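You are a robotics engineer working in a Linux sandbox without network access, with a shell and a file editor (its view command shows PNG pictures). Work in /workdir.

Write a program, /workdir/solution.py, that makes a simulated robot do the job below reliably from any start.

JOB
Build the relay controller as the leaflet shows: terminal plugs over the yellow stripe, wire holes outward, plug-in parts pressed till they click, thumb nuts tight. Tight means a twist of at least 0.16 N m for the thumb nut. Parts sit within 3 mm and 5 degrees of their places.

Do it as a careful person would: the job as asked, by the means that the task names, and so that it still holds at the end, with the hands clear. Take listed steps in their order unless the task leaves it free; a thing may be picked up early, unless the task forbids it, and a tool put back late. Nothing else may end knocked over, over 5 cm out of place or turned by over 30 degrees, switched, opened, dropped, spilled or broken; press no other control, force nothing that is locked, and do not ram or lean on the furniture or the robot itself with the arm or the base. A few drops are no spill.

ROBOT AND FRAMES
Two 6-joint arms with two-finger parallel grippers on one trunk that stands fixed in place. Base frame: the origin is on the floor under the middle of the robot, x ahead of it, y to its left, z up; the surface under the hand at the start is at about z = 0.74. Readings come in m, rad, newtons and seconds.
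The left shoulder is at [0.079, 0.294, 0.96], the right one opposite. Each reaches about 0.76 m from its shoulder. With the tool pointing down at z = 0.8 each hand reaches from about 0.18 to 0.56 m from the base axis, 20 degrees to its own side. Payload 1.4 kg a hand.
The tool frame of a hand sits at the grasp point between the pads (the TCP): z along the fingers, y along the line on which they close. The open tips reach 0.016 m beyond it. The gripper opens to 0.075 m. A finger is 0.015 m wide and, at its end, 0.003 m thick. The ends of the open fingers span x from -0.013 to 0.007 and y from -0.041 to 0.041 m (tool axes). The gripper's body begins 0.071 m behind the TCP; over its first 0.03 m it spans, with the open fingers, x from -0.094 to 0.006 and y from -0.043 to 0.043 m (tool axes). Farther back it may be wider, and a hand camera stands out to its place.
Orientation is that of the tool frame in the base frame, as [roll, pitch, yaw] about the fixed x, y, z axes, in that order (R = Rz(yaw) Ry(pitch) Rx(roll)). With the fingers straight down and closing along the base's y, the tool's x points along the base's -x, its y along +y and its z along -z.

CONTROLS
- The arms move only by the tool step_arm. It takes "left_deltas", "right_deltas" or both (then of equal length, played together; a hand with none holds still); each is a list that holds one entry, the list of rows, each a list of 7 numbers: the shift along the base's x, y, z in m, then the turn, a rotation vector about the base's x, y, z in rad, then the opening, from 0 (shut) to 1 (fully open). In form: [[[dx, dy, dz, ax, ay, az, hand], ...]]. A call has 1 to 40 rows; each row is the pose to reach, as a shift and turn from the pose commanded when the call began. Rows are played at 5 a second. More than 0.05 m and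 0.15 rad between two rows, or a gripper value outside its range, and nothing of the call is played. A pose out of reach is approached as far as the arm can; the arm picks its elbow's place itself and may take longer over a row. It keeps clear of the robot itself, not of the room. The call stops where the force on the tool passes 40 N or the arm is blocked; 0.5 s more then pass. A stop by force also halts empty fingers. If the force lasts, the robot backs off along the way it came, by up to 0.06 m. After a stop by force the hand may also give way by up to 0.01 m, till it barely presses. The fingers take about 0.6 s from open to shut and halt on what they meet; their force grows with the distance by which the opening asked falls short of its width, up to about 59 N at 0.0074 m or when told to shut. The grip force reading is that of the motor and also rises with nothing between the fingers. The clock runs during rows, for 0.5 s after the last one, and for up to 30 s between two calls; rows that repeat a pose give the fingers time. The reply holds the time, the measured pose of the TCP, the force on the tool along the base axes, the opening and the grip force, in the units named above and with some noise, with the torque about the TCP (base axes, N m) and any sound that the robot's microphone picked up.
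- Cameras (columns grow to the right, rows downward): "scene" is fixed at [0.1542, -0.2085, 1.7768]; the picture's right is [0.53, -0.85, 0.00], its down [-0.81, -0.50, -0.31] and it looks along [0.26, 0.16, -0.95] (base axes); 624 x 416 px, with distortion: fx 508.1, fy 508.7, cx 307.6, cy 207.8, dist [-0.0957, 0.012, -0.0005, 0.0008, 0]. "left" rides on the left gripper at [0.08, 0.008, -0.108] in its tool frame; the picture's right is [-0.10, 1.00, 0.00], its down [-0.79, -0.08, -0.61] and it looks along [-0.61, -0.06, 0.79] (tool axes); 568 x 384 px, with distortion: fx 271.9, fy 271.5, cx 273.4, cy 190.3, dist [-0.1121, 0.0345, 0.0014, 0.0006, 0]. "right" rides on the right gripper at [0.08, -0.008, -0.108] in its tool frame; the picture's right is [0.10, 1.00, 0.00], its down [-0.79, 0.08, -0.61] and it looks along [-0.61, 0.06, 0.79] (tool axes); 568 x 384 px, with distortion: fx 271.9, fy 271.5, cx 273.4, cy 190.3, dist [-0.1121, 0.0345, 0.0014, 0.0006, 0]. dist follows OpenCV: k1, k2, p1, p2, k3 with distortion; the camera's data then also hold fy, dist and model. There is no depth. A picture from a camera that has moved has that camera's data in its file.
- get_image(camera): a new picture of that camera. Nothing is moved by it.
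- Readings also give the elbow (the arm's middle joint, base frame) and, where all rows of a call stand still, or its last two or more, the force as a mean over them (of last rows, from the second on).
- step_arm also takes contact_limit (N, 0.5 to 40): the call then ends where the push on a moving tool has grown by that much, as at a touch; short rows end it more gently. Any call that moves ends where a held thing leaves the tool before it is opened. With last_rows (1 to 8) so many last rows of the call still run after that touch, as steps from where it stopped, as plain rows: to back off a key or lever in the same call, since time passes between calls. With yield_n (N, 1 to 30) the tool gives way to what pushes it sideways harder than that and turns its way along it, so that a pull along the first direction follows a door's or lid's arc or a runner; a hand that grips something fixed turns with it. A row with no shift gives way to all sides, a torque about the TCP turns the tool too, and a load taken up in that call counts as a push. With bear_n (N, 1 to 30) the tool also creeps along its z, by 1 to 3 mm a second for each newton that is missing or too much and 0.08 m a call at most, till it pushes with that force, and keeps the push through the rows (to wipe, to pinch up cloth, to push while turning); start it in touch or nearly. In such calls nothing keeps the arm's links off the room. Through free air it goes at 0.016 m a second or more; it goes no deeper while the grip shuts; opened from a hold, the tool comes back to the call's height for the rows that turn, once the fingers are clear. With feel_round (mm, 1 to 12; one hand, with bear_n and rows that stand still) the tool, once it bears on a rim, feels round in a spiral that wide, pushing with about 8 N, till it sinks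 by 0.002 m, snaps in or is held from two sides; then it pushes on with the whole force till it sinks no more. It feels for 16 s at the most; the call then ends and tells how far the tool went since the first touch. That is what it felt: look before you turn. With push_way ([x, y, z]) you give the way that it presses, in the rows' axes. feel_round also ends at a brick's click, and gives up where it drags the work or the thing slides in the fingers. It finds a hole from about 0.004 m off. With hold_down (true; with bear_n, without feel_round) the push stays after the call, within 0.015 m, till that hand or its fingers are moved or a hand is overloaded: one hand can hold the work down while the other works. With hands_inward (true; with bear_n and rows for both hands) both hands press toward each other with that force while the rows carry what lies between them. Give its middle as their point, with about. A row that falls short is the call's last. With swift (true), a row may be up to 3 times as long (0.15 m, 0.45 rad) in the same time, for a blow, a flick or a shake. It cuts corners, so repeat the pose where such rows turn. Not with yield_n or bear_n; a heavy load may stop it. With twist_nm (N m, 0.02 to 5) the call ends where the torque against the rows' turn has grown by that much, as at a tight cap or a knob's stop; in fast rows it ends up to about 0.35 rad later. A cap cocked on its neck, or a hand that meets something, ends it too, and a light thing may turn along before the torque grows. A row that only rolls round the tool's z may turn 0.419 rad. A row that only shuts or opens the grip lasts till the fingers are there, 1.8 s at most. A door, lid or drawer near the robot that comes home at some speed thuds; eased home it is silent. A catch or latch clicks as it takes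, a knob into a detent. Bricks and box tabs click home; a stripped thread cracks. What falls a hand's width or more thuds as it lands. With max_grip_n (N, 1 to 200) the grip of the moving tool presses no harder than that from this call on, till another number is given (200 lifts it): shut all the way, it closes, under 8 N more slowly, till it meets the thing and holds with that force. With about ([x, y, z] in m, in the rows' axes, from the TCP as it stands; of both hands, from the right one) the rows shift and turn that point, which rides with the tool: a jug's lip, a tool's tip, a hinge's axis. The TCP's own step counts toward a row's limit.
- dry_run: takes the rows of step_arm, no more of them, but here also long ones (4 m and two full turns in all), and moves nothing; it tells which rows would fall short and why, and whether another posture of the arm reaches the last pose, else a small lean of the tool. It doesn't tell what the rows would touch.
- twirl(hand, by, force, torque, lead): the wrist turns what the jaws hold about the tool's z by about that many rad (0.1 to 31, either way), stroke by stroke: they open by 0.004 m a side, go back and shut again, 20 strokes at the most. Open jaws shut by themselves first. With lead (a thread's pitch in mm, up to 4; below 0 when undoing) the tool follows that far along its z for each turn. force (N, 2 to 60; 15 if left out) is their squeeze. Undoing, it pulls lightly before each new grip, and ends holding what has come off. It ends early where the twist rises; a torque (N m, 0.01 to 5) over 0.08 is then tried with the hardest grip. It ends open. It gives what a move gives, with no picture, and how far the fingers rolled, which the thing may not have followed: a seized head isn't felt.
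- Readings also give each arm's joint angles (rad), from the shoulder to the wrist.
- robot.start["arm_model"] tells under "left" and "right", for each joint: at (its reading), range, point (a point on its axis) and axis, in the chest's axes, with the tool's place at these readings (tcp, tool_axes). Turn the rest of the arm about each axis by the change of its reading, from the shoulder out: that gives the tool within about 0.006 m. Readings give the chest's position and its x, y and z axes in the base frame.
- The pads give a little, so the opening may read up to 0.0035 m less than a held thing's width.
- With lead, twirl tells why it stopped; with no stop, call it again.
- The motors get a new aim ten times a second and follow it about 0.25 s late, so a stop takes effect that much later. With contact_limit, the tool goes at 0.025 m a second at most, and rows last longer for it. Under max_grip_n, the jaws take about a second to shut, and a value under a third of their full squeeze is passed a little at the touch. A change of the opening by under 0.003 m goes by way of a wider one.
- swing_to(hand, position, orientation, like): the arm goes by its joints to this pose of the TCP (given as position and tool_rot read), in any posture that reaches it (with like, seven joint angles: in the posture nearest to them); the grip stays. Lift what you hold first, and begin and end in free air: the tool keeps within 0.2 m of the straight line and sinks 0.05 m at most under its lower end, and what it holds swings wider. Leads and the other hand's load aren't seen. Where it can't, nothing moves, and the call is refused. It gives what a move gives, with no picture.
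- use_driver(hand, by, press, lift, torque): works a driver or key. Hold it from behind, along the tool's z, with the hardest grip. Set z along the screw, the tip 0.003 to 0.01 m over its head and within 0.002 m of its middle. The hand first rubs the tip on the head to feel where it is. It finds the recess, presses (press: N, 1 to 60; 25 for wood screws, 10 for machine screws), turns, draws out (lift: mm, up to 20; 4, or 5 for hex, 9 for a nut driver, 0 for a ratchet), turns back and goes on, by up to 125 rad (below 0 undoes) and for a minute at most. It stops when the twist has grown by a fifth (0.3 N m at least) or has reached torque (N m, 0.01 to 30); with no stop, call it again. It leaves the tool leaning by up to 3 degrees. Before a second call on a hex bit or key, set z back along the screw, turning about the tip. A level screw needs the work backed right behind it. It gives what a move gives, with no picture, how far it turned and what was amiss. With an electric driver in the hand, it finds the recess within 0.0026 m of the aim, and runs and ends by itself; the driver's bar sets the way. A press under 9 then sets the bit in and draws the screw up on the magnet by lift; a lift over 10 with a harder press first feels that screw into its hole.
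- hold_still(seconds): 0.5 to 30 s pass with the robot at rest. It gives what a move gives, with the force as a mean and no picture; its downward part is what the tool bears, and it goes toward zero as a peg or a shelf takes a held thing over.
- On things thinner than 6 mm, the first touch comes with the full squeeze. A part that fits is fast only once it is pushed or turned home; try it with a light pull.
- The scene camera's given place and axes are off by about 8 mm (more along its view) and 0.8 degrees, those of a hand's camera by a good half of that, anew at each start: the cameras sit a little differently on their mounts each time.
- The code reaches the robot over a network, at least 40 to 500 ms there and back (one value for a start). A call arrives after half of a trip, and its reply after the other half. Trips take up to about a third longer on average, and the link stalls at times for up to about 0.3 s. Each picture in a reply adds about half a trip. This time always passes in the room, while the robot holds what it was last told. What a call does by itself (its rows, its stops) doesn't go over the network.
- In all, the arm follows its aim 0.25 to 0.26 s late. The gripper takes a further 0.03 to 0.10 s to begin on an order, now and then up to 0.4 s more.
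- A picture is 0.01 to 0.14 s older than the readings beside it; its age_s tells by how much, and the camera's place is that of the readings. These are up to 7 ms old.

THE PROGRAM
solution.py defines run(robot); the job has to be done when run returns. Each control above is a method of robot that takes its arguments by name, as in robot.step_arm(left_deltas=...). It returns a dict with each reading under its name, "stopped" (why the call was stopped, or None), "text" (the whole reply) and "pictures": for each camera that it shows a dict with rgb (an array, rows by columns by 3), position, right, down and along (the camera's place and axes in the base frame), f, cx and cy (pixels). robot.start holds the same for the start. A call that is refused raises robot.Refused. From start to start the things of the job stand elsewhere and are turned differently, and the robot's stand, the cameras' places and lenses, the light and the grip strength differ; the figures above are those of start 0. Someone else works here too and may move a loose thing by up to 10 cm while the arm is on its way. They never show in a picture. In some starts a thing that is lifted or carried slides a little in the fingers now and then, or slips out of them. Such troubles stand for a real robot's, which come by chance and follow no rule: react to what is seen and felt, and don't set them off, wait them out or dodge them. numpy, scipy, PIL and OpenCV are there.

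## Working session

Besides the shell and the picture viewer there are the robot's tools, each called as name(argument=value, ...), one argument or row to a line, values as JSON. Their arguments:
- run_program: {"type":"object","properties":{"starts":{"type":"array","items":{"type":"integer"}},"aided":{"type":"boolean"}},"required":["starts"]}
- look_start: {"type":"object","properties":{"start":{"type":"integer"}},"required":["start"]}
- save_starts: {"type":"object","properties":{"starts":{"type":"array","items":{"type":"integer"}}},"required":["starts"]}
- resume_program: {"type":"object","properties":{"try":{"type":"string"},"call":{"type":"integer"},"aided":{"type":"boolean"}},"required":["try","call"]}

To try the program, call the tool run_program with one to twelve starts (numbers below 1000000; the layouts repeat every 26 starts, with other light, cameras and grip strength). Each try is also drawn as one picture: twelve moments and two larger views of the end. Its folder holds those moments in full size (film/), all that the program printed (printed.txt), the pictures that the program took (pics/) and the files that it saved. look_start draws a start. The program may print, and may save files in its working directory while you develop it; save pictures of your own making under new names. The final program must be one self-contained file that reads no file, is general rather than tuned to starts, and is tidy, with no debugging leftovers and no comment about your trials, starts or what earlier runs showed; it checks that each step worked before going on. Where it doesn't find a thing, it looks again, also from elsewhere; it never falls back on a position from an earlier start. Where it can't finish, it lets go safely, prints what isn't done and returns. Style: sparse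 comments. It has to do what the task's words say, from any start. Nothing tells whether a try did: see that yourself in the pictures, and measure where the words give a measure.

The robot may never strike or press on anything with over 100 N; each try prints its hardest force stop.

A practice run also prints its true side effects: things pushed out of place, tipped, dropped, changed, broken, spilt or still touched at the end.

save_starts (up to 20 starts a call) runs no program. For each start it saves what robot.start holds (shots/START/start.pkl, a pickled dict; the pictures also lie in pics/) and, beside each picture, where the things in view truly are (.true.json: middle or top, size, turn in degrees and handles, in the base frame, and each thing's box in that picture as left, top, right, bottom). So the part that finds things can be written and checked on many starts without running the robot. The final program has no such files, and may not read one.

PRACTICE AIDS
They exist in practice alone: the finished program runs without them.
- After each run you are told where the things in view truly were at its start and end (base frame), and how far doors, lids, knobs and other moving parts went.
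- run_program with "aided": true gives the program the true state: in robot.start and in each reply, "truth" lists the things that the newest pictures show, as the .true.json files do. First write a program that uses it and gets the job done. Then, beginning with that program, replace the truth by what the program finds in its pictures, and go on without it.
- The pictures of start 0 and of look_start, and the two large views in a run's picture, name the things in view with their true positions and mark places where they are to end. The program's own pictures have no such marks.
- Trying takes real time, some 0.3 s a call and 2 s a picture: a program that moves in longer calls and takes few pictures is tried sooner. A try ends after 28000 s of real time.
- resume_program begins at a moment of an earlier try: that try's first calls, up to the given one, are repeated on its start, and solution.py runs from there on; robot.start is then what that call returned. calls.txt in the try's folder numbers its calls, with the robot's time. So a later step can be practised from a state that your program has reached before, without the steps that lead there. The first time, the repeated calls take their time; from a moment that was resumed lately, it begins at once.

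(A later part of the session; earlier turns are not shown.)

```bash
cd /workdir && wc -l src/*.py dev/log.py && cat src/10_kin.py src/20_vision.py
```

```text
   164 src/10_kin.py
   439 src/20_vision.py
   213 src/30_models.py
   152 src/35_calib.py
   220 src/40_arm.py
   164 src/50_find.py
   178 src/55_bench.py
   203 src/60_plan.py
   405 src/70_job.py
    74 dev/log.py
  2212 total
"""Assembles the relay controller with two soft-jointed arms, guided by the hand cameras."""
import copy
import itertools

import cv2
import numpy as np
from scipy import ndimage
from scipy.spatial.transform import Rotation

cv2.setNumThreads(1)

DEG = np.pi / 180
MM = 0.001
EX, EY, EZ = np.eye(3)
HANDS = ("left", "right")
SIDE = {"left": 1.0, "right": -1.0}


# ---------------------------------------------------------------- poses

def pose(R=None, p=None):
    T = np.eye(4)
    if R is not None:
        T[:3, :3] = R
    if p is not None:
        T[:3, 3] = p
    return T


def shift(x, y, z):
    return pose(p=(x, y, z))


def turn(axis, angle):
    """Turns about the x, y or z axis (0, 1, 2) for any array of angles."""
    angle = np.asarray(angle, float)
    T = np.zeros(angle.shape + (4, 4))
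    i, j = (axis + 1) % 3, (axis + 2) % 3
    T[..., axis, axis] = T[..., 3, 3] = 1
    T[..., i, i] = T[..., j, j] = np.cos(angle)
    T[..., j, i] = np.sin(angle)
    T[..., i, j] = -np.sin(angle)
    return T


def inv(T):
    out = np.zeros_like(T)
    out[..., :3, :3] = np.swapaxes(T[..., :3, :3], -1, -2)
    out[..., :3, 3] = -np.einsum("...ji,...j->...i", T[..., :3, :3], T[..., :3, 3])
    out[..., 3, 3] = 1
    return out


def apply(T, points):
    return np.asarray(points) @ T[:3, :3].T + T[:3, 3]


def rotation(vector):
    return cv2.Rodrigues(np.array(vector, float))[0]


def rotvec(R):
    return Rotation.from_matrix(R).as_rotvec()


def nudge(twist):
    return pose(rotation(twist[3:]), twist[:3])


def twist_of(T):
    return np.r_[T[:3, 3], rotvec(T[:3, :3])]


def offset_of(T, origin):
    """The shift and turn, in base axes, that lead from origin to T."""
    turned = rotvec(T[..., :3, :3] @ np.swapaxes(origin[..., :3, :3], -1, -2))
    return np.concatenate([T[..., :3, 3] - origin[..., :3, 3], turned], -1)


def moved_by(T, offset):
    return pose(rotation(offset[3:]) @ T[:3, :3], T[:3, 3] + offset[:3])


def raised(T, height):
    return shift(0, 0, height) @ T


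def blend(A, B, share):
    R = rotation(share * rotvec(B[:3, :3] @ A[:3, :3].T)) @ A[:3, :3]
    return pose(R, A[:3, 3] + share * (B[:3, 3] - A[:3, 3]))


def norm(v):
    return np.linalg.norm(v, axis=-1)


def unit(v):
    return v / (norm(v)[..., None] + 1e-12)


def wrap(angle, period=2 * np.pi):
    return (angle + period / 2) % period - period / 2


# ---------------------------------------------------------------- kinematics

LINKS = np.array([[0.02, 0, 0], [0, 0, 0.264], [0.245, 0, 0.06], [0.074, 0, 0], [0, 0, 0], [0.1663, 0, -0.044]])
JOINT_AXES = (2, 1, 1, 1, 2, 0)
FLANGE = pose([[0, 0, 1], [0, 1, 0], [-1, 0, 0]])
Q_LOW = np.array([-2.5, -1.53, -1.26, -1.535, -1.535, -2.059])
Q_HIGH = np.array([2.5, 2.05, 1.48, 1.535, 1.535, 2.059])


def shoulder(hand):
    return np.array([0.06, 0.3 * SIDE[hand], 0.96])


def joint_frames(hand, q):
    """The frames just behind each joint, then that of the tool."""
    q = np.asarray(q)
    T, frames = pose(p=shoulder(hand)), []
    for j in range(6):
        T = T @ turn(JOINT_AXES[j], q[..., j])
        frames.append(T)
        T = T @ pose(p=LINKS[j])
    return frames + [T @ FLANGE]


def forward(hand, q):
    return joint_frames(hand, q)[-1]


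def inverse(hand, T):
    """Joint angles for tool poses; a pose too far away gives an elbow beyond its limit."""
    R = T[..., :3, :3] @ FLANGE[:3, :3].T
    wrist = T[..., :3, 3] - R @ LINKS[5] - shoulder(hand)
    q1 = np.arctan2(wrist[..., 1], wrist[..., 0])
    R = turn(2, -q1)[..., :3, :3] @ R
    pitch = np.arctan2(-R[..., 2, 0], R[..., 0, 0])
    q5 = np.arcsin(np.clip(R[..., 1, 0], -1, 1))
    q6 = np.arctan2(-R[..., 1, 2], R[..., 1, 1])
    out = norm(wrist[..., :2]) - LINKS[0, 0] - LINKS[3, 0] * np.cos(pitch)
    up = wrist[..., 2] + LINKS[3, 0] * np.sin(pitch)
    a, b = norm(LINKS[1]), norm(LINKS[2])
    bend = np.arccos(np.clip((out ** 2 + up ** 2 - a * a - b * b) / (2 * a * b), -1, 1))
    q2 = np.arctan2(out, up) - np.arctan2(b * np.sin(bend), a + b * np.cos(bend))
    q3 = bend - np.arctan2(LINKS[2, 0], LINKS[2, 2])
    return np.stack([q1, q2, q3, pitch - q2 - q3, q5, q6], -1)


def joint_margin(q):
    return np.minimum(q - Q_LOW, Q_HIGH - q).min(-1)


def feasible(q):
    """The nearest angles within the limits; an overstretched arm keeps its direction."""
    short = np.maximum(Q_LOW[2] + 0.015 - q[..., 2:3], 0)
    return np.clip(q + short * [0, -0.49, 1, -0.51, 0, 0], Q_LOW + 0.015, Q_HIGH - 0.015)


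def tool_pose(p, yaw=0.0, tilt=0.0):
    """Fingers down, tipped away from the camera by tilt, then turned by yaw."""
    return pose(p=p) @ turn(2, yaw) @ turn(1, np.pi - np.asarray(tilt))


# ---------------------------------------------------------------- colours

GAMMA = 2.0
MAT_RGB = np.array([0.43, 0.59, 0.73], np.float32)
# Soft bounds of hue (degrees), saturation and value, once the picture is balanced on the mat.
COLOURS = {
    "mat": ((192, 199, 213, 219), (0.16, 0.27, 0.55, 0.68), (0.25, 0.42, 9, 10)),
    "pale": (None, (-1, 0, 0.17, 0.3), (0.27, 0.42, 9, 10)),
    "white": (None, (-1, 0, 0.15, 0.3), (0.55, 0.72, 9, 10)),
    "nylon": (None, (-1, 0, 0.15, 0.28), (0.22, 0.36, 9, 10)),
    "metal": (None, (-1, 0, 0.25, 0.45), (-2, -1, 9, 10)),
    "black": (None, (-2, -1, 2, 3), (-1, 0, 0.13, 0.25)),
    "dark": (None, (-1, 0, 0.5, 0.85), (-1, 0, 0.36, 0.55)),
    "red": ((-28, -15, 6, 12), (0.3, 0.45, 1, 2), (0.12, 0.22, 9, 10)),
    "orange": ((8, 14, 27, 33), (0.25, 0.42, 1, 2), (0.14, 0.25, 9, 10)),
    "amber": ((28, 34, 54, 66), (0.18, 0.34, 1, 2), (0.16, 0.28, 9, 10)),
    "green": ((85, 110, 160, 178), (0.1, 0.24, 1, 2), (0.08, 0.16, 9, 10)),
    "navy": ((211, 218, 240, 258), (0.3, 0.45, 1, 2), (0.1, 0.2, 9, 10)),
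    "any": (None, (-2, -1, 2, 3), (-2, -1, 9, 10)),
}
COLOUR_NAMES = list(COLOURS)


def likeness(hsv, colour):
    hue, sat, val = COLOURS[colour]
    band = (0, 1, 1, 0)
    out = np.interp(hsv[..., 1], sat, band) * np.interp(hsv[..., 2], val, band)
    if hue:
        out *= np.interp(wrap(hsv[..., 0] - hue[1], 360) + hue[1], hue, band)
    return out


def to_hsv(rgb):
    flat = np.ascontiguousarray(rgb, np.float32).reshape(1, -1, 3)
    return cv2.cvtColor(flat, cv2.COLOR_RGB2HSV).reshape(rgb.shape) if flat.size else rgb


def likeness_each(hsv, colour_ids):
    out = np.zeros(hsv.shape[:-1])
    for c in np.unique(colour_ids):
        out[colour_ids == c] = likeness(hsv[colour_ids == c], COLOUR_NAMES[c])
    return out


# ---------------------------------------------------------------- shapes

def box(xs, ys, zs, colour, outside="any", weight=1.0):
    """A block between bounds in mm; a single number stands for that far to both sides."""
    bounds = np.array([(-b, b) if np.isscalar(b) else sorted(b) for b in (xs, ys, zs)], float) * MM
    return dict(middle=bounds.mean(1), half=np.diff(bounds)[:, 0] / 2, axis=-1,
                colour=colour, outside=outside, weight=weight)


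def rod(a, b, radius, span, colour, outside="any", weight=1.0, axis=2):
    bounds = [(a - radius, a + radius), (b - radius, b + radius)]
    bounds.insert(axis, span)
    return dict(box(*bounds, colour, outside, weight), axis=axis)


class Shape:
    """Blocks and rods with sample points along their edges; flat ones are markings."""

    def __init__(self, solids, spacing):
        self.middle, self.half, self.axis, self.weight = (
            np.array([s[key] for s in solids]) for key in ("middle", "half", "axis", "weight"))
        self.colour, self.outside = (
            np.array([COLOUR_NAMES.index(s[key]) for s in solids]) for key in ("colour", "outside"))
        self.thick = self.half.min(1) > 0
        self.low, self.high = (self.middle - self.half).min(0), (self.middle + self.half).max(0)
        rows = [(i, *row) for i in range(len(solids)) if self.weight[i] > 0 for row in self.edge_rows(i, spacing * MM)]
        self.owner, self.at, self.along, self.side_a, self.side_b, self.curved = map(np.array, zip(*rows))
        self.centre, self.size = (self.low + self.high) / 2, self.high - self.low
        self.corners = np.array(list(itertools.product(*zip(self.low, self.high))))

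    def hull(self, i, grow):
        return self.middle[i] + np.array(list(itertools.product((1, -1), repeat=3))) * (self.half[i] + grow)

    def facing(self, i):
        k = np.argmin(self.half[i])
        return np.eye(3)[k] * (1 if self.middle[i, k] >= 0 else -1)

    def edge_rows(self, i, spacing):
        half, axis, eye = self.half[i], self.axis[i], np.eye(3)

        def stations(k):
            n = max(1, round(2 * half[k] / spacing))
            return (2 * np.arange(n) + 1) / n - 1 if half[k] > 0 else []

        def ends(k):
            return (-1, 1) if half[k] > 0 else (self.facing(i)[k],)

        if axis < 0:
            for k in range(3):
                a, b = (k + 1) % 3, (k + 2) % 3
                for t, sa, sb in itertools.product(stations(k), ends(a), ends(b)):
                    yield t * eye[k] + sa * eye[a] + sb * eye[b], eye[k], sa * eye[a], sb * eye[b], 0
            return
        a, b = eye[(axis + 1) % 3], eye[(axis + 2) % 3]
        n = max(8, round(2 * np.pi * (half @ a) / spacing))
        for angle, end in itertools.product(np.arange(n) * 2 * np.pi / n, ends(axis)):
            out = np.cos(angle) * a + np.sin(angle) * b
            yield out + end * eye[axis], np.cross(eye[axis], out), end * eye[axis], out, 0
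        for t, side in itertools.product(stations(axis), (-1, 1)):
            yield t * eye[axis], eye[axis], a, a, side

    def entry(self, eye, rays, grow, solids):
        """For each ray and each of these solids, the share of the ray after which it enters; inf for a miss."""
        middle, half, axis = self.middle[solids], self.half[solids] + grow, self.axis[solids]
        origin, way = (eye - middle) / half, rays[:, None] / half + 1e-12
        t1, t2 = (-1 - origin) / way, (1 - origin) / way
        near, far = np.minimum(t1, t2).max(-1), np.maximum(t1, t2).min(-1)
        for i in np.flatnonzero(axis >= 0):
            o, w = np.delete(origin[i], axis[i]), np.delete(way[:, i], axis[i], 1)
            a, b = (w * w).sum(1), w @ o
            root = np.sqrt(np.maximum(b * b - a * (o @ o - 1), 0))
            near[:, i], far[:, i] = np.maximum(near[:, i], (-b - root) / a), np.minimum(far[:, i], (root - b) / a)
        return np.where((near < far) & (far > 0), near, np.inf)

    def hides(self, eye, points, grow=0.0):
        rays = points - eye
        return self.entry(eye, rays, grow, self.thick).min(1) < 1 - (0.0007 + 2 * grow) / norm(rays)

    def edges(self, eye):
        """The visible edge samples: solid, point, direction, outward side, whether on the solid's outline."""
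        at, a, b = self.at.copy(), self.side_a.copy(), self.side_b.copy()
        middle, half = self.middle[self.owner], self.half[self.owner]
        c = self.curved != 0
        a[c] = b[c] = unit(np.cross(self.along[c], eye - middle[c])) * self.curved[c, None]
        at[c] += a[c]
        points = middle + at * half
        view = unit(eye - points)
        cos_a, cos_b = (a * view).sum(1), (b * view).sum(1)
        flat = ~self.thick[self.owner]
        face = np.where((np.abs(a) * half).sum(1) == 0, cos_a, cos_b)
        seen = np.where(flat, face > 0.2, c | (np.maximum(cos_a, cos_b) > 0.05))
        outline = flat | c | (np.minimum(cos_a, cos_b) <= 0)
        seen &= outline | (np.minimum(cos_a, cos_b) > 0.15)
        out = (a + b) * (half > 0)
        k = np.flatnonzero(seen)
        k = k[~self.hides(eye, points[k])]
        return self.owner[k], points[k], self.along[k], out[k], outline[k]


class Paint:
    """Sample points on a shape's surface, with the colour that each should show."""

    def __init__(self, shape, spacing):
        rows = [(i, *row) for i in range(len(shape.half)) for row in self.patches(shape, i, spacing * MM)]
        owner, points, normals, areas = map(np.array, zip(*rows))
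        keep = shape.colour[owner] != COLOUR_NAMES.index("any")
        for i, (middle, half, axis) in enumerate(zip(shape.middle, shape.half, shape.axis)):
            at = (points + 0.1 * MM * normals - middle) / (half + (0 if shape.thick[i] else 0.7 * MM))
            inside = (abs(at).max(1) < 1) & (axis < 0 or norm(np.delete(at, axis, 1)) < 1)
            keep &= ~inside | (owner == i) | (~shape.thick[i] & (owner > i))
        self.points, self.normals, self.areas = points[keep], normals[keep], areas[keep]
        self.colours = shape.colour[owner[keep]]
        self.marks = (~shape.thick & (shape.outside != COLOUR_NAMES.index("any")))[owner[keep]]

    @staticmethod
    def patches(shape, i, spacing):
        middle, half, axis, eye = shape.middle[i], shape.half[i], shape.axis[i], np.eye(3)
        n = np.maximum(1, np.rint(2 * half / spacing)).astype(int)
        stations, step = [(2 * np.arange(m) + 1) / m - 1 for m in n], 2 * half / n
        for normal in (np.r_[eye, -eye] if shape.thick[i] else [shape.facing(i)]):
            k = np.argmax(abs(normal))
            a, b = (k + 1) % 3, (k + 2) % 3
            for u, v in itertools.product(stations[a], stations[b]):
                if axis < 0 or (k == axis and u * u + v * v < 0.9):
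                    yield middle + (normal + u * eye[a] + v * eye[b]) * half, normal, step[a] * step[b]
        if axis >= 0 and shape.thick[i]:
            a, b = (axis + 1) % 3, (axis + 2) % 3
            for angle, t in itertools.product(np.arange(3 * n[a]) * 2 * np.pi / (3 * n[a]), stations[axis]):
                normal = np.cos(angle) * eye[a] + np.sin(angle) * eye[b]
                yield middle + (normal + t * eye[axis]) * half, normal, step[a] * step[axis]

    def score(self, shots, poses, others=()):
        """For each pose, the area in pixels with the right colour, and all the area in view."""
        world = self.points @ np.swapaxes(poses[:, :3, :3], 1, 2) + poses[:, None, :3, 3]
        normals = self.normals @ np.swapaxes(poses[:, :3, :3], 1, 2)
        areas = self.areas * np.where(self.marks, 0.2, 1)
        telling = (self.colours != COLOUR_NAMES.index("nylon")) | (normals[..., 2] > 0.5)
        right, seen = np.zeros((2, len(poses)))
        for shot in shots:
            view = shot.eye - world
            distance = norm(view)
            facing = (view * normals).sum(-1) / distance
            i, k = np.nonzero((facing > 0.15) & telling)
            uv = shot.project(world[i, k])
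            area = areas[k] * facing[i, k] * (shot.focal[0] / distance[i, k]) ** 2 * shot.sees(world[i, k], others, uv)
            seen += np.bincount(i, area, len(poses))
            for colour in np.unique(self.colours):
                m = self.colours[k] == colour
                right += np.bincount(i[m], area[m] * shot.like(COLOUR_NAMES[colour], uv[m]), len(poses))
        return right, seen

    def contrast(self, shots, T, others=()):
        """How clearly the markings in view differ from the faces that bear them; below 0 if they don't."""
        world, normals = apply(T, self.points), self.normals @ T[:3, :3].T
        total = weight = 0
        for shot in shots:
            view = shot.eye - world
            facing = (unit(view) * normals).sum(1)
            seen, rgb = (facing > 0.3) & shot.sees(world, others), shot.colours(shot.project(world))
            alike = 0.4 + 0.6 * likeness_each(to_hsv(rgb), self.colours)
            for normal in np.unique(self.normals[self.marks & seen], axis=0):
                face = seen & (self.normals @ normal > 0.99)
                mark, plain = face & self.marks, face & ~self.marks
                if plain.sum() >= 3:
                    ground = np.median(rgb[plain], 0)
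                    area = (self.areas * facing * (shot.focal[0] / norm(view)) ** 2)[mark].sum()
                    differs = np.minimum(norm(rgb[mark] - ground) / (0.05 + ground.max()), 0.5)
                    total += area * ((differs * alike[mark]).mean() - 0.11)
                    weight += area
        return total / (weight + 10)

    def rating(self, shots, T, others=()):
        right, seen = self.score(shots, T[None], others)
        return right[0] / (seen[0] + 20) * (1 + 1.5 * self.contrast(shots, T, others))


# ---------------------------------------------------------------- pictures

class Shot:
    """A picture with its camera's pose; blocked marks the pixels that show the gripper."""

    def __init__(self, picture):
        self.raw = picture["rgb"]
        self.gain = np.full(3, 1 / 255, np.float32)
        self.focal = np.array([picture["f"], picture.get("fy", picture["f"])])
        self.centre = np.array([picture["cx"], picture["cy"]])
        self.dist = np.array(picture.get("dist", np.zeros(5)), float)
        axes = np.column_stack([picture["right"], picture["down"], picture["along"]])
        self.T = pose(Rotation.from_matrix(axes).as_matrix(), picture["position"])
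        self.blocked = np.zeros(self.raw.shape[:2], bool)
        self.layers = {}

    @property
    def eye(self):
        return self.T[:3, 3]

    def pixels(self, local):
        xy = local[..., :2] / np.maximum(local[..., 2:], 1e-3)
        r2 = np.minimum((xy ** 2).sum(-1, keepdims=True), 4)
        k1, k2, p1, p2, k3 = self.dist
        skew = 2 * xy * (xy @ [p2, p1])[..., None] + r2 * [p2, p1]
        return (xy * (1 + r2 * (k1 + r2 * (k2 + r2 * k3))) + np.clip(skew, -1, 1)) * self.focal + self.centre

    def project(self, points):
        return self.pixels(apply(inv(self.T), points))

    def rays(self, uv):
        K = np.array([[self.focal[0], 0, self.centre[0]], [0, self.focal[1], self.centre[1]], [0, 0, 1]])
        xy = cv2.undistortPoints(np.reshape(uv, (-1, 1, 2)).astype(float), K, self.dist)[:, 0]
        return unit(np.c_[xy, np.ones(len(xy))]) @ self.T[:3, :3].T

    def on_level(self, uv, z):
        rays = self.rays(uv)
        return self.eye + rays * ((z - self.eye[2]) / np.minimum(rays[:, 2:], -1e-3))

    def shows(self, uv, border=3):
        h, w = self.blocked.shape
        u, v = np.rint(uv[..., 0]).astype(int), np.rint(uv[..., 1]).astype(int)
        inside = (u >= border) & (u < w - border) & (v >= border) & (v < h - border)
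        return inside & ~self.blocked[v.clip(0, h - 1), u.clip(0, w - 1)]

    def sees(self, points, others=(), uv=None):
        seen = self.shows(self.project(points) if uv is None else uv)
        for shape, T in others:
            ray, gap = unit(points[seen] - self.eye), apply(T, shape.centre) - self.eye
            near = seen.copy()
            near[seen] = gap @ gap - (ray @ gap) ** 2 < shape.size @ shape.size / 4
            if near.any():
                back = inv(T)
                seen[near] = ~shape.hides(apply(back, self.eye), apply(back, points[near]), 0.0007)
        return seen

    def without(self, hulls):
        """The same picture with these convex bodies blocked."""
        mask = np.uint8(self.blocked)
        for hull in hulls:
            local = apply(inv(self.T), (hull[:, None] + hull).reshape(-1, 3) / 2)
            local = local[local[:, 2] > 0.5 * norm(local[:, :2])]
            if len(local) > 2:
                cv2.fillConvexPoly(mask, cv2.convexHull(np.int32(np.rint(self.pixels(local)))), 1)
        view = copy.copy(self)
        view.blocked = mask > 0
        return view

    def like(self, colour, uv):
        if colour not in self.layers:
            self.layers[colour] = np.uint8(255 * self.layer(colour))
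        h, w = self.blocked.shape
        u, v = np.rint(uv[..., 0]).astype(int), np.rint(uv[..., 1]).astype(int)
        return self.layers[colour][v.clip(0, h - 1), u.clip(0, w - 1)] / 255

    def layer(self, colour):
        hsv = self.hsv()
        layer = likeness(hsv, colour)
        if colour == "nylon":
            # Nylon has the table's colour, so it also has to stand out from what is round it.
            grey = hsv[..., 2] * (1 - hsv[..., 1])
            size = 2 * round(0.012 * self.focal[0] / max(self.eye[2], 0.12)) + 3
            diagonal = np.eye(size, dtype=np.uint8)
            lines = (diagonal, diagonal[::-1].copy(), np.ones((1, size), np.uint8), np.ones((size, 1), np.uint8))
            ground = np.max([cv2.morphologyEx(grey, cv2.MORPH_OPEN, line) for line in lines], 0)
            layer *= np.interp(grey / (ground + 0.03), (1.0, 1.25), (0, 1))
        return layer

    def colours(self, uv):
        grid = np.float32(uv).reshape(len(uv), -1, 2)
        found = cv2.remap(self.raw, grid, None, cv2.INTER_LINEAR, borderMode=cv2.BORDER_REPLICATE)
        return found.reshape(uv.shape[:-1] + (3,)) * self.gain

    def hsv(self):
        return to_hsv(cv2.GaussianBlur(self.raw, (0, 0), 0.6) * self.gain)

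    def balance(self, points=None):
        """Scales the colours so that the mat gets its known colour; False if too little of it shows."""
        if points is None:
            rgb = self.raw[::4, ::4].reshape(-1, 3).astype(np.float32)
        else:
            uv = self.project(points)
            rgb = (self.colours(uv) / self.gain)[self.shows(uv)]
        hue, sat, val = to_hsv(rgb).T
        blue = (abs(hue - 208) < 22) & (sat > 0.22) & (sat < 0.65) & (val > 50)
        if blue.sum() < 25:
            return False
        self.gain = MAT_RGB / np.median(rgb[blue], 0)
        return True


class Matches:
    """Edge samples of a shape, each paired with the edge that the picture shows across it."""

    def __init__(self, shot, shape, T, reach, others=()):
        self.shot = shot
        owner, points, along, out, outline = shape.edges(apply(inv(T), shot.eye))
        world = apply(T, points)
        uv = shot.project(world)
        tangent = unit(shot.project(world + 1e-4 * along @ T[:3, :3].T) - uv)
        normal = tangent[:, ::-1] * [1, -1]
        normal *= np.sign(((shot.project(world + 1e-4 * out @ T[:3, :3].T) - uv) * normal).sum(1))[:, None]
        keep = shot.sees(world, others, uv)
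        self.owner, self.points, self.normal, self.outline, uv, tangent = (
            a[keep] for a in (owner, points, normal, outline, uv, tangent))
        self.worth = shape.weight[self.owner] * np.where(self.outline, 1, 0.5)
        self.target, self.weight = uv, np.zeros(len(uv))
        if len(uv):
            self.search(shape, uv, tangent, reach)

    def search(self, shape, uv, tangent, reach):
        steps = np.arange(-np.ceil(reach) - 3, np.ceil(reach) + 4)
        line = uv[:, None] + steps[:, None] * self.normal[:, None]
        rgb = sum(self.shot.colours(line + t * tangent[:, None]) for t in (-1, 0, 1)) / 3
        slope = norm(rgb[:, 2:] - rgb[:, :-2])
        before, here, after = slope[:, 1:-3], slope[:, 2:-2], slope[:, 3:-1]
        hsv = to_hsv(rgb)
        inner = likeness_each(hsv, shape.colour[self.owner])
        outer = likeness_each(hsv, np.where(self.outline, shape.outside[self.owner], shape.colour[self.owner]))
        fit = np.maximum(inner[:, 1:-5], inner[:, 2:-4]) * np.maximum(outer[:, 5:-1], outer[:, 6:])
        fit *= 1 - 0.5 * inner[:, 6:] * self.outline[:, None]
        contrast = here / (0.15 + rgb[:, 3:-3].max(-1))
        quality = fit * contrast ** 2 / (contrast ** 2 + 0.01) * (here >= before) * (here > after)
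        quality *= self.shot.shows(line[:, 3:-3])
        best = np.argmax(quality * np.exp(-0.7 * (steps[3:-3] / reach) ** 2), 1)
        k = np.arange(len(uv)), best
        light = rgb[k[0][:, None], best[:, None] + np.arange(1, 6)] ** GAMMA
        before, here, after = norm(light[:, 2:] - light[:, :-2]).T
        offset = steps[3:-3][best] + np.clip(0.5 * (after - before) / np.maximum(2 * here - after - before, 1e-6), -1, 1)
        self.weight = np.where(quality[k] > 0.1, np.minimum(1.5 * quality[k], 1), 0) * self.worth
        self.target = uv + np.where(self.weight > 0, offset, 0)[:, None] * self.normal

    def misses(self, T, camera=None):
        local = apply(inv(self.shot.T if camera is None else camera) @ T, self.points)
        return ((self.shot.pixels(local) - self.target) * self.normal).sum(1)

    def slopes(self, T, about, camera=None):
        """How the misses grow as the shape shifts and turns about a point, in base axes."""
        back = inv(self.shot.T if camera is None else camera)
        world = apply(T, self.points)
        local = apply(back, world)
        moved = self.shot.pixels(local[:, None] + 1e-5 * back[:3, :3].T) - self.shot.pixels(local)[:, None]
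        grad = (moved * self.normal[:, None]).sum(-1) / 1e-5
        return np.c_[grad, np.cross(world - about, grad)]

    def support(self, T, camera=None):
        return (self.weight * np.exp(-0.5 * self.misses(T, camera) ** 2)).sum()


def robust(misses, scale):
    return 1 / (1 + (misses / scale) ** 2) ** 2


def spread(shifts, turns):
    return np.diag(np.r_[np.broadcast_to(shifts, 3), np.broadcast_to(turns, 3)] ** 2)


def fit_camera(shots, scenery, reaches, doubt, others=(), least=5):
    """Fits the pose that these pictures share to shapes at known poses.

    Gives the pose, the information that the pictures hold on it, and the share of the edges found."""
    start = camera = shots[0].T
    prior = np.linalg.inv(doubt)
    for reach in reaches:
        found = [(Matches(shot_at(shot, camera), shape, T, reach, [*others, *(o for o in scenery if o[1] is not T)]), T)
                 for shape, T in scenery for shot in shots]
        for _ in range(3):
            J = -np.vstack([m.slopes(T, camera[:3, 3], camera) for m, T in found])
            misses = np.concatenate([m.misses(T, camera) for m, T in found])
            w = np.concatenate([m.weight for m, _ in found]) * robust(misses, 0.5 + 0.35 * reach)
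            info = J.T @ (J * w[:, None])
            pull = J.T @ (w * misses) + prior @ offset_of(camera, start)
            camera = moved_by(camera, -np.linalg.solve(info + prior, pull))
    matched = sum(m.support(T, camera) for m, T in found)
    return camera, info, matched / (sum(m.worth.sum() for m, _ in found) + least)


def fit_pose(shots, shape, T, reaches, doubt, others=(), prior=None):
    """Fits a shape's pose to the edges in the pictures; gives it with the share of the edges found."""
    to_centre = pose(p=shape.centre)
    start, pull = (T if prior is None else prior) @ to_centre, np.linalg.inv(doubt)
    for reach in reaches:
        found = [Matches(shot, shape, T, reach, others) for shot in shots]
        for _ in range(2):
            centre = T @ to_centre
            J = np.vstack([m.slopes(T, centre[:3, 3]) for m in found])
            misses = np.concatenate([m.misses(T) for m in found])
            w = np.concatenate([m.weight for m in found]) * robust(misses, 0.5 + 0.35 * reach)
            step = np.linalg.solve(J.T @ (J * w[:, None]) + pull, J.T @ (w * misses) + pull @ offset_of(centre, start))
            T = moved_by(centre, -step) @ inv(to_centre)
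    return T, sum(m.support(T) for m in found) / (sum(m.worth.sum() for m in found) + 5)


def shot_at(shot, camera):
    view = copy.copy(shot)
    view.T = camera
    return view
```

```bash
cd /workdir && cat src/30_models.py src/35_calib.py
```

```text
# ---------------------------------------------------------------- the kit
# All places are in the mat's frame: origin under the middle of the base plate, x away from the yellow stripe.
# A part's own frame has these axes once it is fitted, and its origin in the middle of its underside.

CORNERS = list(itertools.product((1, -1), (1, -1)))
TABLE_Z = -8 * MM
PLATE_Z = 5 * MM
STUD_TOP = 67 * MM
STUDS = [np.array([52.5 * a, 80 * b]) * MM for a, b in CORNERS]


def around(middle, half):
    return middle - half, middle + half


def level(z):
    return z, z


def fixture_solids():
    solids = [box((-93.7, 203.6), 388.6, (-8, 0), "mat", "pale", 0.3),
              box(73.1, 103.9, (0, 5), "pale", "mat", 0.5),
              box((-73.3, -63.8), 60.2, level(5), "amber"),
              box((187.7, 199.8), 55, level(0), "amber", weight=0.5)]
    for a, b in CORNERS:
        solids += [box(around(25 * a, 7.1), around(97 * b, 2.1), level(5), "dark", "pale"),
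                   rod(52.5 * a, 80 * b, 2.35, (5, 67), "any", weight=0.3),
                   box((73.4 * a, 82.6 * a), (75 * b, 113.6 * b), (0, 4.5), "dark"),
                   box((50 * a, 82.6 * a), (104.6 * b, 113.6 * b), (0, 4.5), "dark")]
    solids += [box((-69.8, 39.9), around(y, 3.95), (0, 7.8), "dark", "mat") for y in (195, 295, -195, -295)]
    return solids + [rod(x, y, 1.8, (0, 7), "any", weight=0) for x in (100, 165) for y in range(-300, -100, 50)]


FIXTURE = Shape(fixture_solids(), 6)
MAT_POINTS = np.array([(x, y, 0) for x in range(-85, 200, 15) for y in range(-375, 380, 15)
                       if x > 90 or abs(y) > 120]) * MM


LEAFLET = Shape([box((7, 307), 210, (-8, 0), "pale")], 100)
LEAFLET_SLOPE = 60 * DEG
LEAFLET_PRINT = Paint(Shape([box((24, 76), (-140, -62), level(0), "green"), box((35, 57), (68, 134), level(0), "green"),
                             box((20, 80), (-46, -30), level(0), "pale"), box((20, 80), (-172, -156), level(0), "pale"),
                             *(box((116, 131), around(y, 21), level(0), "green") for y in (-151, -50, 50, 151))], 100), 16)

BOARD_Z = PLATE_Z + 12 * MM
SEAT_Z = 4.6 * MM
RIM_Z = 11 * MM
COVER_Z = BOARD_Z + 39.6 * MM
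SOCKETS = {"relay": [(38, 0), (38, 40), (38, -40)], "processor module": [(-4, 57)],
           "green plug": [(-49.5, 28)], "orange plug": [(-49.5, -30)]}


def board_solids():
    def socket(name, length, width, colour, weight=1.0):
        return [box(around(x, length), around(y, width), (1.6, 10.9), colour, weight=weight) for x, y in SOCKETS[name]]

    return [box(62.5, 90, (0, 1.6), "green", weight=0), box(62.5, 90, level(1.6), "green"),
            *(rod(52.5 * a, 80 * b, 3.2, level(1.6), "any", "green") for a, b in CORNERS),
            *socket("relay", 16.4, 12.3, "dark"), *socket("processor module", 20.3, 15.3, "dark"),
            *socket("green plug", 9.6, 18.1, "green", 0.3), *socket("orange plug", 9.5, 14.3, "orange"),
            box(around(-6, 13), 19.1, (1.6, 27), "navy"), box(around(-6, 9), 16, level(27), "white", "navy"),
            rod(4, -52, 5, (1.6, 20), "any", weight=0.5), rod(-12, -68, 4, (1.6, 16), "any", weight=0.5)]


def cover_solids():
    return [box(62.5, 90, level(3), "any", weight=0.3), rod(0, 0, 10.9, (3, 20), "dark"),
            *(box((58.5 * a, 62.6 * a), 70, (2.6, 3.4), "dark") for a in (1, -1))]


def tube_solids(length, colour, bore):
    return [rod(0, 0, 6.4, (0, length), colour), *(rod(0, 0, 3, level(z), bore, colour) for z in (-0.01, length))]


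def plug_solids(poles, colour):
    places = 7.8 * (np.arange(poles) - (poles - 1) / 2)
    return [box(7.4, 4 * poles - 0.1, (0, 20.8), colour),
            *(box(level(-7.4), around(y, 2.4), (9.5, 16.3), "black", colour, 0.3) for y in places),
            *(rod(0, y, 2.4, level(20.8), "metal", colour, 0.3) for y in places)]


class Kind:
    """A sort of part. It is spotted by a patch of its colour and pinched at a point, across any axis with a span."""

    def __init__(self, name, solids, colour, count, pinch, spins=1, spans=None, reversible=False, patch=None):
        self.name, self.colour, self.count, self.spins, self.reversible = name, colour, count, spins, reversible
        self.large, self.round = spans is not None, spins > 2
        self.shape = self.shaded = Shape(solids, 5 if self.large else 2)
        self.paint = Paint(self.shape, 12 if self.large else np.median(self.shape.size) / MM / 4.5)
        self.pinch = np.array(pinch) * MM
        self.patch = self.shape.centre if patch is None else np.array(patch) * MM
        self.spans = np.array(spans) * MM if self.large else self.shape.size
        if colour == "nylon":
            self.shaded = Shape([dict(solids[0], colour="any"), *(dict(s, outside="any") for s in solids[1:])], 2)

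    def track(self, shot, T, reaches, doubt, others=()):
        """Fits and rates the pose of such a part under the hand, in whose shade nylon shows no colour to go by."""
        T, share = fit_pose([shot], self.shaded, T, reaches, doubt, others)
        return T, share * (self.paint.rating([shot], T, others) if self.shaded is self.shape else 0.8)


SHORT_SPACER = Kind("short spacer", tube_solids(12, "nylon", "dark"), "nylon", 4, (0, 0, 9), 24, reversible=True)
LONG_SPACER = Kind("long spacer", tube_solids(38, "dark", "dark"), "dark", 4, (0, 0, 25), 24, reversible=True)
RELAY = Kind("relay", [box(13.9, 9.9, (0, 30), "amber"), box(14.05, 10.05, (2, 8.4), "dark", weight=0.5),
                       box(10, 8.2, level(30), "pale", "amber")], "amber", 3, (0, 0, 21), 2)
ORANGE_PLUG = Kind("orange plug", plug_solids(3, "orange"), "orange", 1, (0, 0, 17))
GREEN_PLUG = Kind("green plug", plug_solids(4, "green"), "green", 1, (0, 0, 17))
MODULE = Kind("processor module", [box(17.9, 12.9, (0, 18.4), "navy"), box((-16, 4.9), 10.5, level(18.9), "metal", "navy")],
              "navy", 1, (0, 0, 16))
NUT = Kind("thumb nut", [rod(0, 0, 11.8, (4, 14), "red"), rod(0, 0, 6, (0, 4), "amber", weight=0.5),
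                         rod(0, 0, 2.7, level(14), "red", "red")], "red", 4, (0, 0, 9.5), 24, patch=(0, 0, 9))
BOARD = Kind("board", board_solids(), "orange", 1, (-6, 0, 15), spans=(26, 38, 0), patch=(-49.5, -30, 6))
COVER = Kind("cover", cover_solids(), "dark", 1, (0, 0, 12), 2, spans=(22, 22, 0))
ORDER = (SHORT_SPACER, BOARD, RELAY, ORANGE_PLUG, GREEN_PLUG, MODULE, LONG_SPACER, COVER, NUT)
STACK_Z = {SHORT_SPACER: PLATE_Z, BOARD: BOARD_Z, LONG_SPACER: BOARD_Z + 1.6 * MM, COVER: COVER_Z, NUT: COVER_Z + 3 * MM}
SMALL_KINDS = (RELAY, MODULE, GREEN_PLUG, ORANGE_PLUG, NUT, LONG_SPACER, SHORT_SPACER)


# ---------------------------------------------------------------- the gripper

# The outline that the hand's camera sees of a finger, in mm in the tool frame, y counted from its pad.
FINGER_OUTLINE = np.array([[7.3, 21.34, -46.35], [7.29, 7.34, -12.91], [7.06, 2.53, 14.69], [6.39, 0.05, 14.67],
                           [-4.11, 0.14, 15.15], [-16.57, 0.11, 1.28], [-48.42, 2.29, -33.78]]) * MM
FINGER_HULLS = [np.array(hull) * MM for hull in (
    [[7, 0, 15], [7, 2.5, 15], [-4, 0, 15], [-4, 2.5, 15], [7.3, 0, -13], [7.3, 7.4, -13], [-29, 0, -13], [-29, 7.4, -13]],
    [[7.3, 0, -13], [7.3, 7.4, -13], [-29, 0, -13], [-29, 7.4, -13], [7.3, 24, -52], [7.3, 24, -71], [7.3, 1, -71],
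     [-65, 2, -52], [-65, 24, -52], [-80, 2, -71], [-80, 24, -71]])]
PALM_HULL = np.array(list(itertools.product((-94, 7), (-58, 58), (-63, -100)))) * MM
FULL_OPENING = 0.075
PINCH = np.array([0, 0, 9]) * MM


def finger_probes():
    points = []
    for z in (15, 11, 6, 0, -7, -15, -24, -34, -46, -58):
        back, thickness = np.interp(z, (-58, 1, 15), (-72, -17, -5)), np.interp(z, (-50, -13, 15), (23, 7.4, 3))
        points += itertools.product(np.linspace(back, 7, 2 + int((7 - back) / 8)), (0, thickness), (z,))
    return np.array(points) * MM


FINGER_PROBES = finger_probes()
BODY_PROBES = np.vstack([
    list(itertools.product(np.linspace(-94, 7, 9), np.linspace(-48, 48, 9), (-68,))),
    list(itertools.product((-96, -45, 0), (-45, 0, 45), (-100, -135, -170))),
    apply(shift(80, 0, -108) @ turn(1, -38 * DEG), list(itertools.product((-24, 0, 24), (-30, -15, 0, 15, 30), (5, -12, -30))))]) * MM


def gripper_probes(width):
    finger = FINGER_PROBES + EY * width / 2
    return np.vstack([finger, finger * [1, -1, 1], BODY_PROBES])


class Fingers:
    """The outline of both fingers at one opening, for matching like a Shape."""

    def __init__(self, width):
        self.weight = np.ones(1)
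        self.colour, self.outside = (np.array([COLOUR_NAMES.index(c)]) for c in ("dark", "any"))
        rows = []
        for a, b, n in zip(FINGER_OUTLINE, FINGER_OUTLINE[1:], (16, 12, 2, 2, 4, 24)):
            along = unit(b - a)
            for t, side in itertools.product((np.arange(n) + 0.5) / n, (1, -1)):
                rows.append(np.array([a + t * (b - a) + EY * width / 2, along, np.cross(along, EX - EZ)]) * [1, side, 1])
        self.rows = np.array(rows)

    def edges(self, eye):
        n = len(self.rows)
        return np.zeros(n, int), *self.rows.transpose(1, 0, 2), np.ones(n, bool)


def gripper_mask(shot, mount, width):
    hulls = [(hull + EY * width / 2) * [1, side, 1] for hull in FINGER_HULLS for side in (1, -1)] + [PALM_HULL]
    return cv2.dilate(np.uint8(shot_at(shot, mount).without(hulls).blocked), np.ones((5, 5), np.uint8)) > 0


# ---------------------------------------------------------------- obstacles

class Terrain:
    """The height of whatever stands on the table, on a grid."""

    CELL = 0.002
    ORIGIN = np.array([-0.2, -0.64])
    CELLS = np.array([420, 640])

    def __init__(self, things, ground=None):
        self.heights = np.full(self.CELLS, TABLE_Z, np.float32) if ground is None else ground.heights.copy()
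        self.grown = {0: self.heights}
        for shape, T in things:
            self.stamp(shape, T)

    def cells(self, points):
        index = np.clip(np.rint((points[..., :2] - self.ORIGIN) / self.CELL).astype(int), 0, self.CELLS - 1)
        return index[..., 0], index[..., 1]

    def stamp(self, shape, T):
        rows, columns = self.cells(apply(T, shape.corners))
        index = np.mgrid[rows.min():rows.max() + 1, columns.min():columns.max() + 1].reshape(2, -1).T
        eye = apply(T, shape.centre) + 100 * EZ
        for some in np.array_split(index, 1 + len(index) // 4000):
            rays = np.c_[some * self.CELL + self.ORIGIN, np.zeros(len(some))] - eye
            top = eye[2] * (1 - shape.entry(apply(inv(T), eye), rays @ T[:3, :3], 1e-5, ...).min(1))
            self.heights[tuple(some.T)] = np.maximum(self.heights[tuple(some.T)], top)

    def height(self, points, margin=0.0):
        n = round(margin / self.CELL)
        if n not in self.grown:
            self.grown[n] = cv2.dilate(self.heights, np.uint8(np.hypot(*np.mgrid[-n:n + 1, -n:n + 1]) < n + 0.5))
        return self.grown[n][self.cells(points)]

    def clearance(self, poses, probes, margin):
        """How far the probes of each pose stay above everything within the margin of them."""
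        world = probes @ np.swapaxes(poses[..., :3, :3], -1, -2) + poses[..., None, :3, 3]
        return (world[..., 2] - self.height(world, margin)).min(-1)

# ---------------------------------------------------------------- calibration

def match_mat(shot, guess, reach, turns):
    """The mat's pose, near the guess, that best explains the blue in a picture, and how well it does."""
    cell = 0.005
    xs, ys = np.arange(-0.15, 0.26, cell), np.arange(-0.44, 0.44, cell)
    X, Y = np.meshgrid(xs, ys, indexing="ij")
    pattern = np.where((X > -0.094) & (X < 0.204) & (abs(Y) < 0.388) & ((abs(X) > 0.075) | (abs(Y) > 0.106)), 1, -1)
    n = round(reach / cell)
    X, Y = np.meshgrid(*(a[0] + cell * np.arange(-n, len(a) + n) for a in (xs, ys)), indexing="ij")
    best = (-np.inf, guess)
    for angle in turns:
        T = guess @ turn(2, angle)
        uv = shot.project(apply(T, np.stack([X, Y, 0 * X], -1)))
        hsv = to_hsv(shot.colours(uv))
        evidence = (likeness(hsv, "mat") - 0.5 * likeness(hsv, "pale")) * shot.shows(uv)
        score = cv2.matchTemplate(np.float32(evidence), np.float32(pattern), cv2.TM_CCORR) / pattern.size
        i, j = np.unravel_index(score.argmax(), score.shape)
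        if score[i, j] > best[0]:
            best = (score[i, j], T @ shift((i - n) * cell, (j - n) * cell, 0))
    return best[1], best[0]


def gravity_torques(hand, q):
    frames = joint_frames(hand, q)
    places = [f[..., :3, 3] for f in frames]
    weights = [(1, 14.4, (places[1] + places[2]) / 2), (2, 9.6, (places[2] + places[3]) / 2),
               (3, 4.6, (places[3] + places[4]) / 2 + 0.03 * frames[3][..., :3, 2]),
               (5, 10.8, places[5] + 0.064 * frames[5][..., :3, 0])]
    torques = np.zeros(np.shape(q))
    for j in range(1, 5):
        arm = sum(w * (p - places[j]) for k, w, p in weights if k >= j)
        axis = frames[j][..., :3, JOINT_AXES[j]]
        torques[..., j] = arm[..., 0] * axis[..., 1] - arm[..., 1] * axis[..., 0]
    return torques


class Calibration:
    """Where the tool truly is, in the mat's frame, for given motor angles; learnt from the hand's pictures.

    The unknowns are the errors of the arm's foot and of its tool, the joints' offsets and their sag."""

    PRIOR = np.r_[np.zeros(18), 0, 0.001, 0, 0.008, 0.008, 0]
    DOUBT = np.r_[0.02, 0.02, 0.006, 0.015, 0.015, 0.03, [0.002] * 3, [0.006] * 3, [0.03] * 6,
                  1e-6, 0.002, 0.003, 0.006, 0.006, 1e-6]
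    PLAY = np.array([2.2, 1.2, 1.2, 1.5, 1.5, 1.5]) * 1e-3

    def __init__(self, hand, site):
        self.hand, self.site = hand, site
        self.x, self.doubt = self.PRIOR.copy(), np.diag(self.DOUBT ** 2)
        self.records = []

    def foot(self, x):
        at = pose(p=shoulder(self.hand))
        return inv(self.site) @ at @ nudge(x[:6]) @ inv(at)

    def bend(self, x, torques):
        return x[12:18] + x[18:] * torques + 0.0015 * np.tanh(torques / 0.05)

    def tool(self, q, x=None, torques=None):
        x = self.x if x is None else x
        torques = gravity_torques(self.hand, q) if torques is None else torques
        return self.foot(x) @ forward(self.hand, q + self.bend(x, torques)) @ nudge(x[6:12])

    def joints(self, T):
        q = inverse(self.hand, inv(self.foot(self.x)) @ T @ inv(nudge(self.x[6:12])))
        return q - self.bend(self.x, gravity_torques(self.hand, q))

    def slopes(self, q):
        torques = gravity_torques(self.hand, q)
        T = self.tool(q, self.x, torques)
        return T, np.stack([offset_of(self.tool(q, self.x + step, torques), T) for step in 1e-6 * np.eye(24)], -1) / 1e-6

    def joint_slopes(self, q):
        return offset_of(self.tool(q + 1e-6 * np.eye(6)), self.tool(q)).T / 1e-6

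    def scatter(self, q):
        J = self.joint_slopes(q) * self.PLAY
        return J @ J.T + spread(0.0002, 0.0005)

    def doubt_at(self, q):
        J = self.slopes(q)[1]
        return J @ self.doubt @ J.T + self.scatter(q)

    def learn(self, q, T, info):
        """Takes in a measured tool pose, unless a posture like it is on record."""
        if any(abs(q - known).max() < 0.12 for known, _, _ in self.records):
            return
        weight = np.linalg.solve(np.eye(6) + info @ self.scatter(q), info)
        self.records = self.records[-79:] + [(q, T, weight)]
        qs, poses, weights = map(np.array, zip(*self.records))
        prior = np.diag(self.DOUBT ** -2.0)
        for _ in range(3 if len(qs) < 6 else 1):
            predicted, J = self.slopes(qs)
            miss = offset_of(predicted, poses)
            strain = np.einsum("ni,nij,nj->n", miss, weights, miss) * (len(qs) >= 6)
            JW = np.einsum("nip,nij,n->pnj", J, weights, 1 / (1 + strain / 40)).reshape(24, -1)
            self.doubt = np.linalg.inv(JW @ J.reshape(-1, 24) + prior)
            self.x = self.x - self.doubt @ (JW @ miss.ravel() + prior @ (self.x - self.PRIOR))


def lever(arm):
    """Maps a shift and turn about one point to the same about a point this far from it."""
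    A = np.eye(6)
    A[:3, 3:] = np.cross(np.eye(3), arm).T
    return A


class HandCamera:
    def __init__(self, calibration, mount):
        self.calibration, self.nominal, self.mount = calibration, mount, mount
        self.gain = np.full(3, 1 / 255, np.float32)

    def find_mount(self, pictures):
        """Finds how the camera sits on the hand from pictures of the open fingers."""
        shots = [shot_at(Shot(picture), self.nominal) for picture in pictures]
        for shot in shots:
            shot.balance()
        fingers = [(Fingers(FULL_OPENING), np.eye(4))]
        starts = [self.nominal @ nudge(np.r_[step, 0, 0, 0]) for step in 0.005 * np.r_[[0 * EX], np.eye(3), -np.eye(3)]]
        fits = [fit_camera([shot_at(s, start) for s in shots], fingers, (24, 12, 6, 3), spread(0.006, 0.004))
                for start in starts]
        rough = pose(self.nominal[:3, :3], max(fits, key=lambda fit: fit[2])[0][:3, 3])
        self.mount, _, share = fit_camera([shot_at(s, rough) for s in shots], fingers, (5, 3, 2, 1.5), spread(0.01, 0.008))
        return share

    def locate(self, picture, q, width, scenery, others):
        """The picture as a Shot whose pose is fitted to the scenery in it."""
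        calibration, shot = self.calibration, Shot(picture)
        tool = calibration.tool(q)
        shot.T = tool @ self.mount
        shot.blocked = gripper_mask(shot, self.mount, width)
        if not shot.balance(MAT_POINTS):
            shot.gain = self.gain
        self.gain = shot.gain
        to_camera = lever(shot.eye - tool[:3, 3])
        doubt = to_camera @ calibration.doubt_at(q) @ to_camera.T
        blur = shot.focal[0] * np.sqrt(np.trace(doubt[:3, :3]) / 0.2 ** 2 + np.trace(doubt[3:, 3:]))
        reaches = [r for r in (30, 18, 10, 6) if r < 2.2 * blur] + [4, 2]
        predicted = shot.T
        if not calibration.records:
            shot.T = inv(match_mat(shot, np.eye(4), 0.08, np.arange(-8, 9, 2) * DEG)[0]) @ shot.T
        camera, info, shot.share = fit_camera([shot], scenery, reaches, 2 * doubt, others, 1.3 * reaches[0])
        if shot.share > 0.35:
            shot.T = camera
            calibration.learn(q, camera @ inv(self.mount), to_camera.T @ info @ to_camera)
        else:
            shot.T = predicted
        shot.tool = shot.T @ inv(self.mount)
        return shot
```

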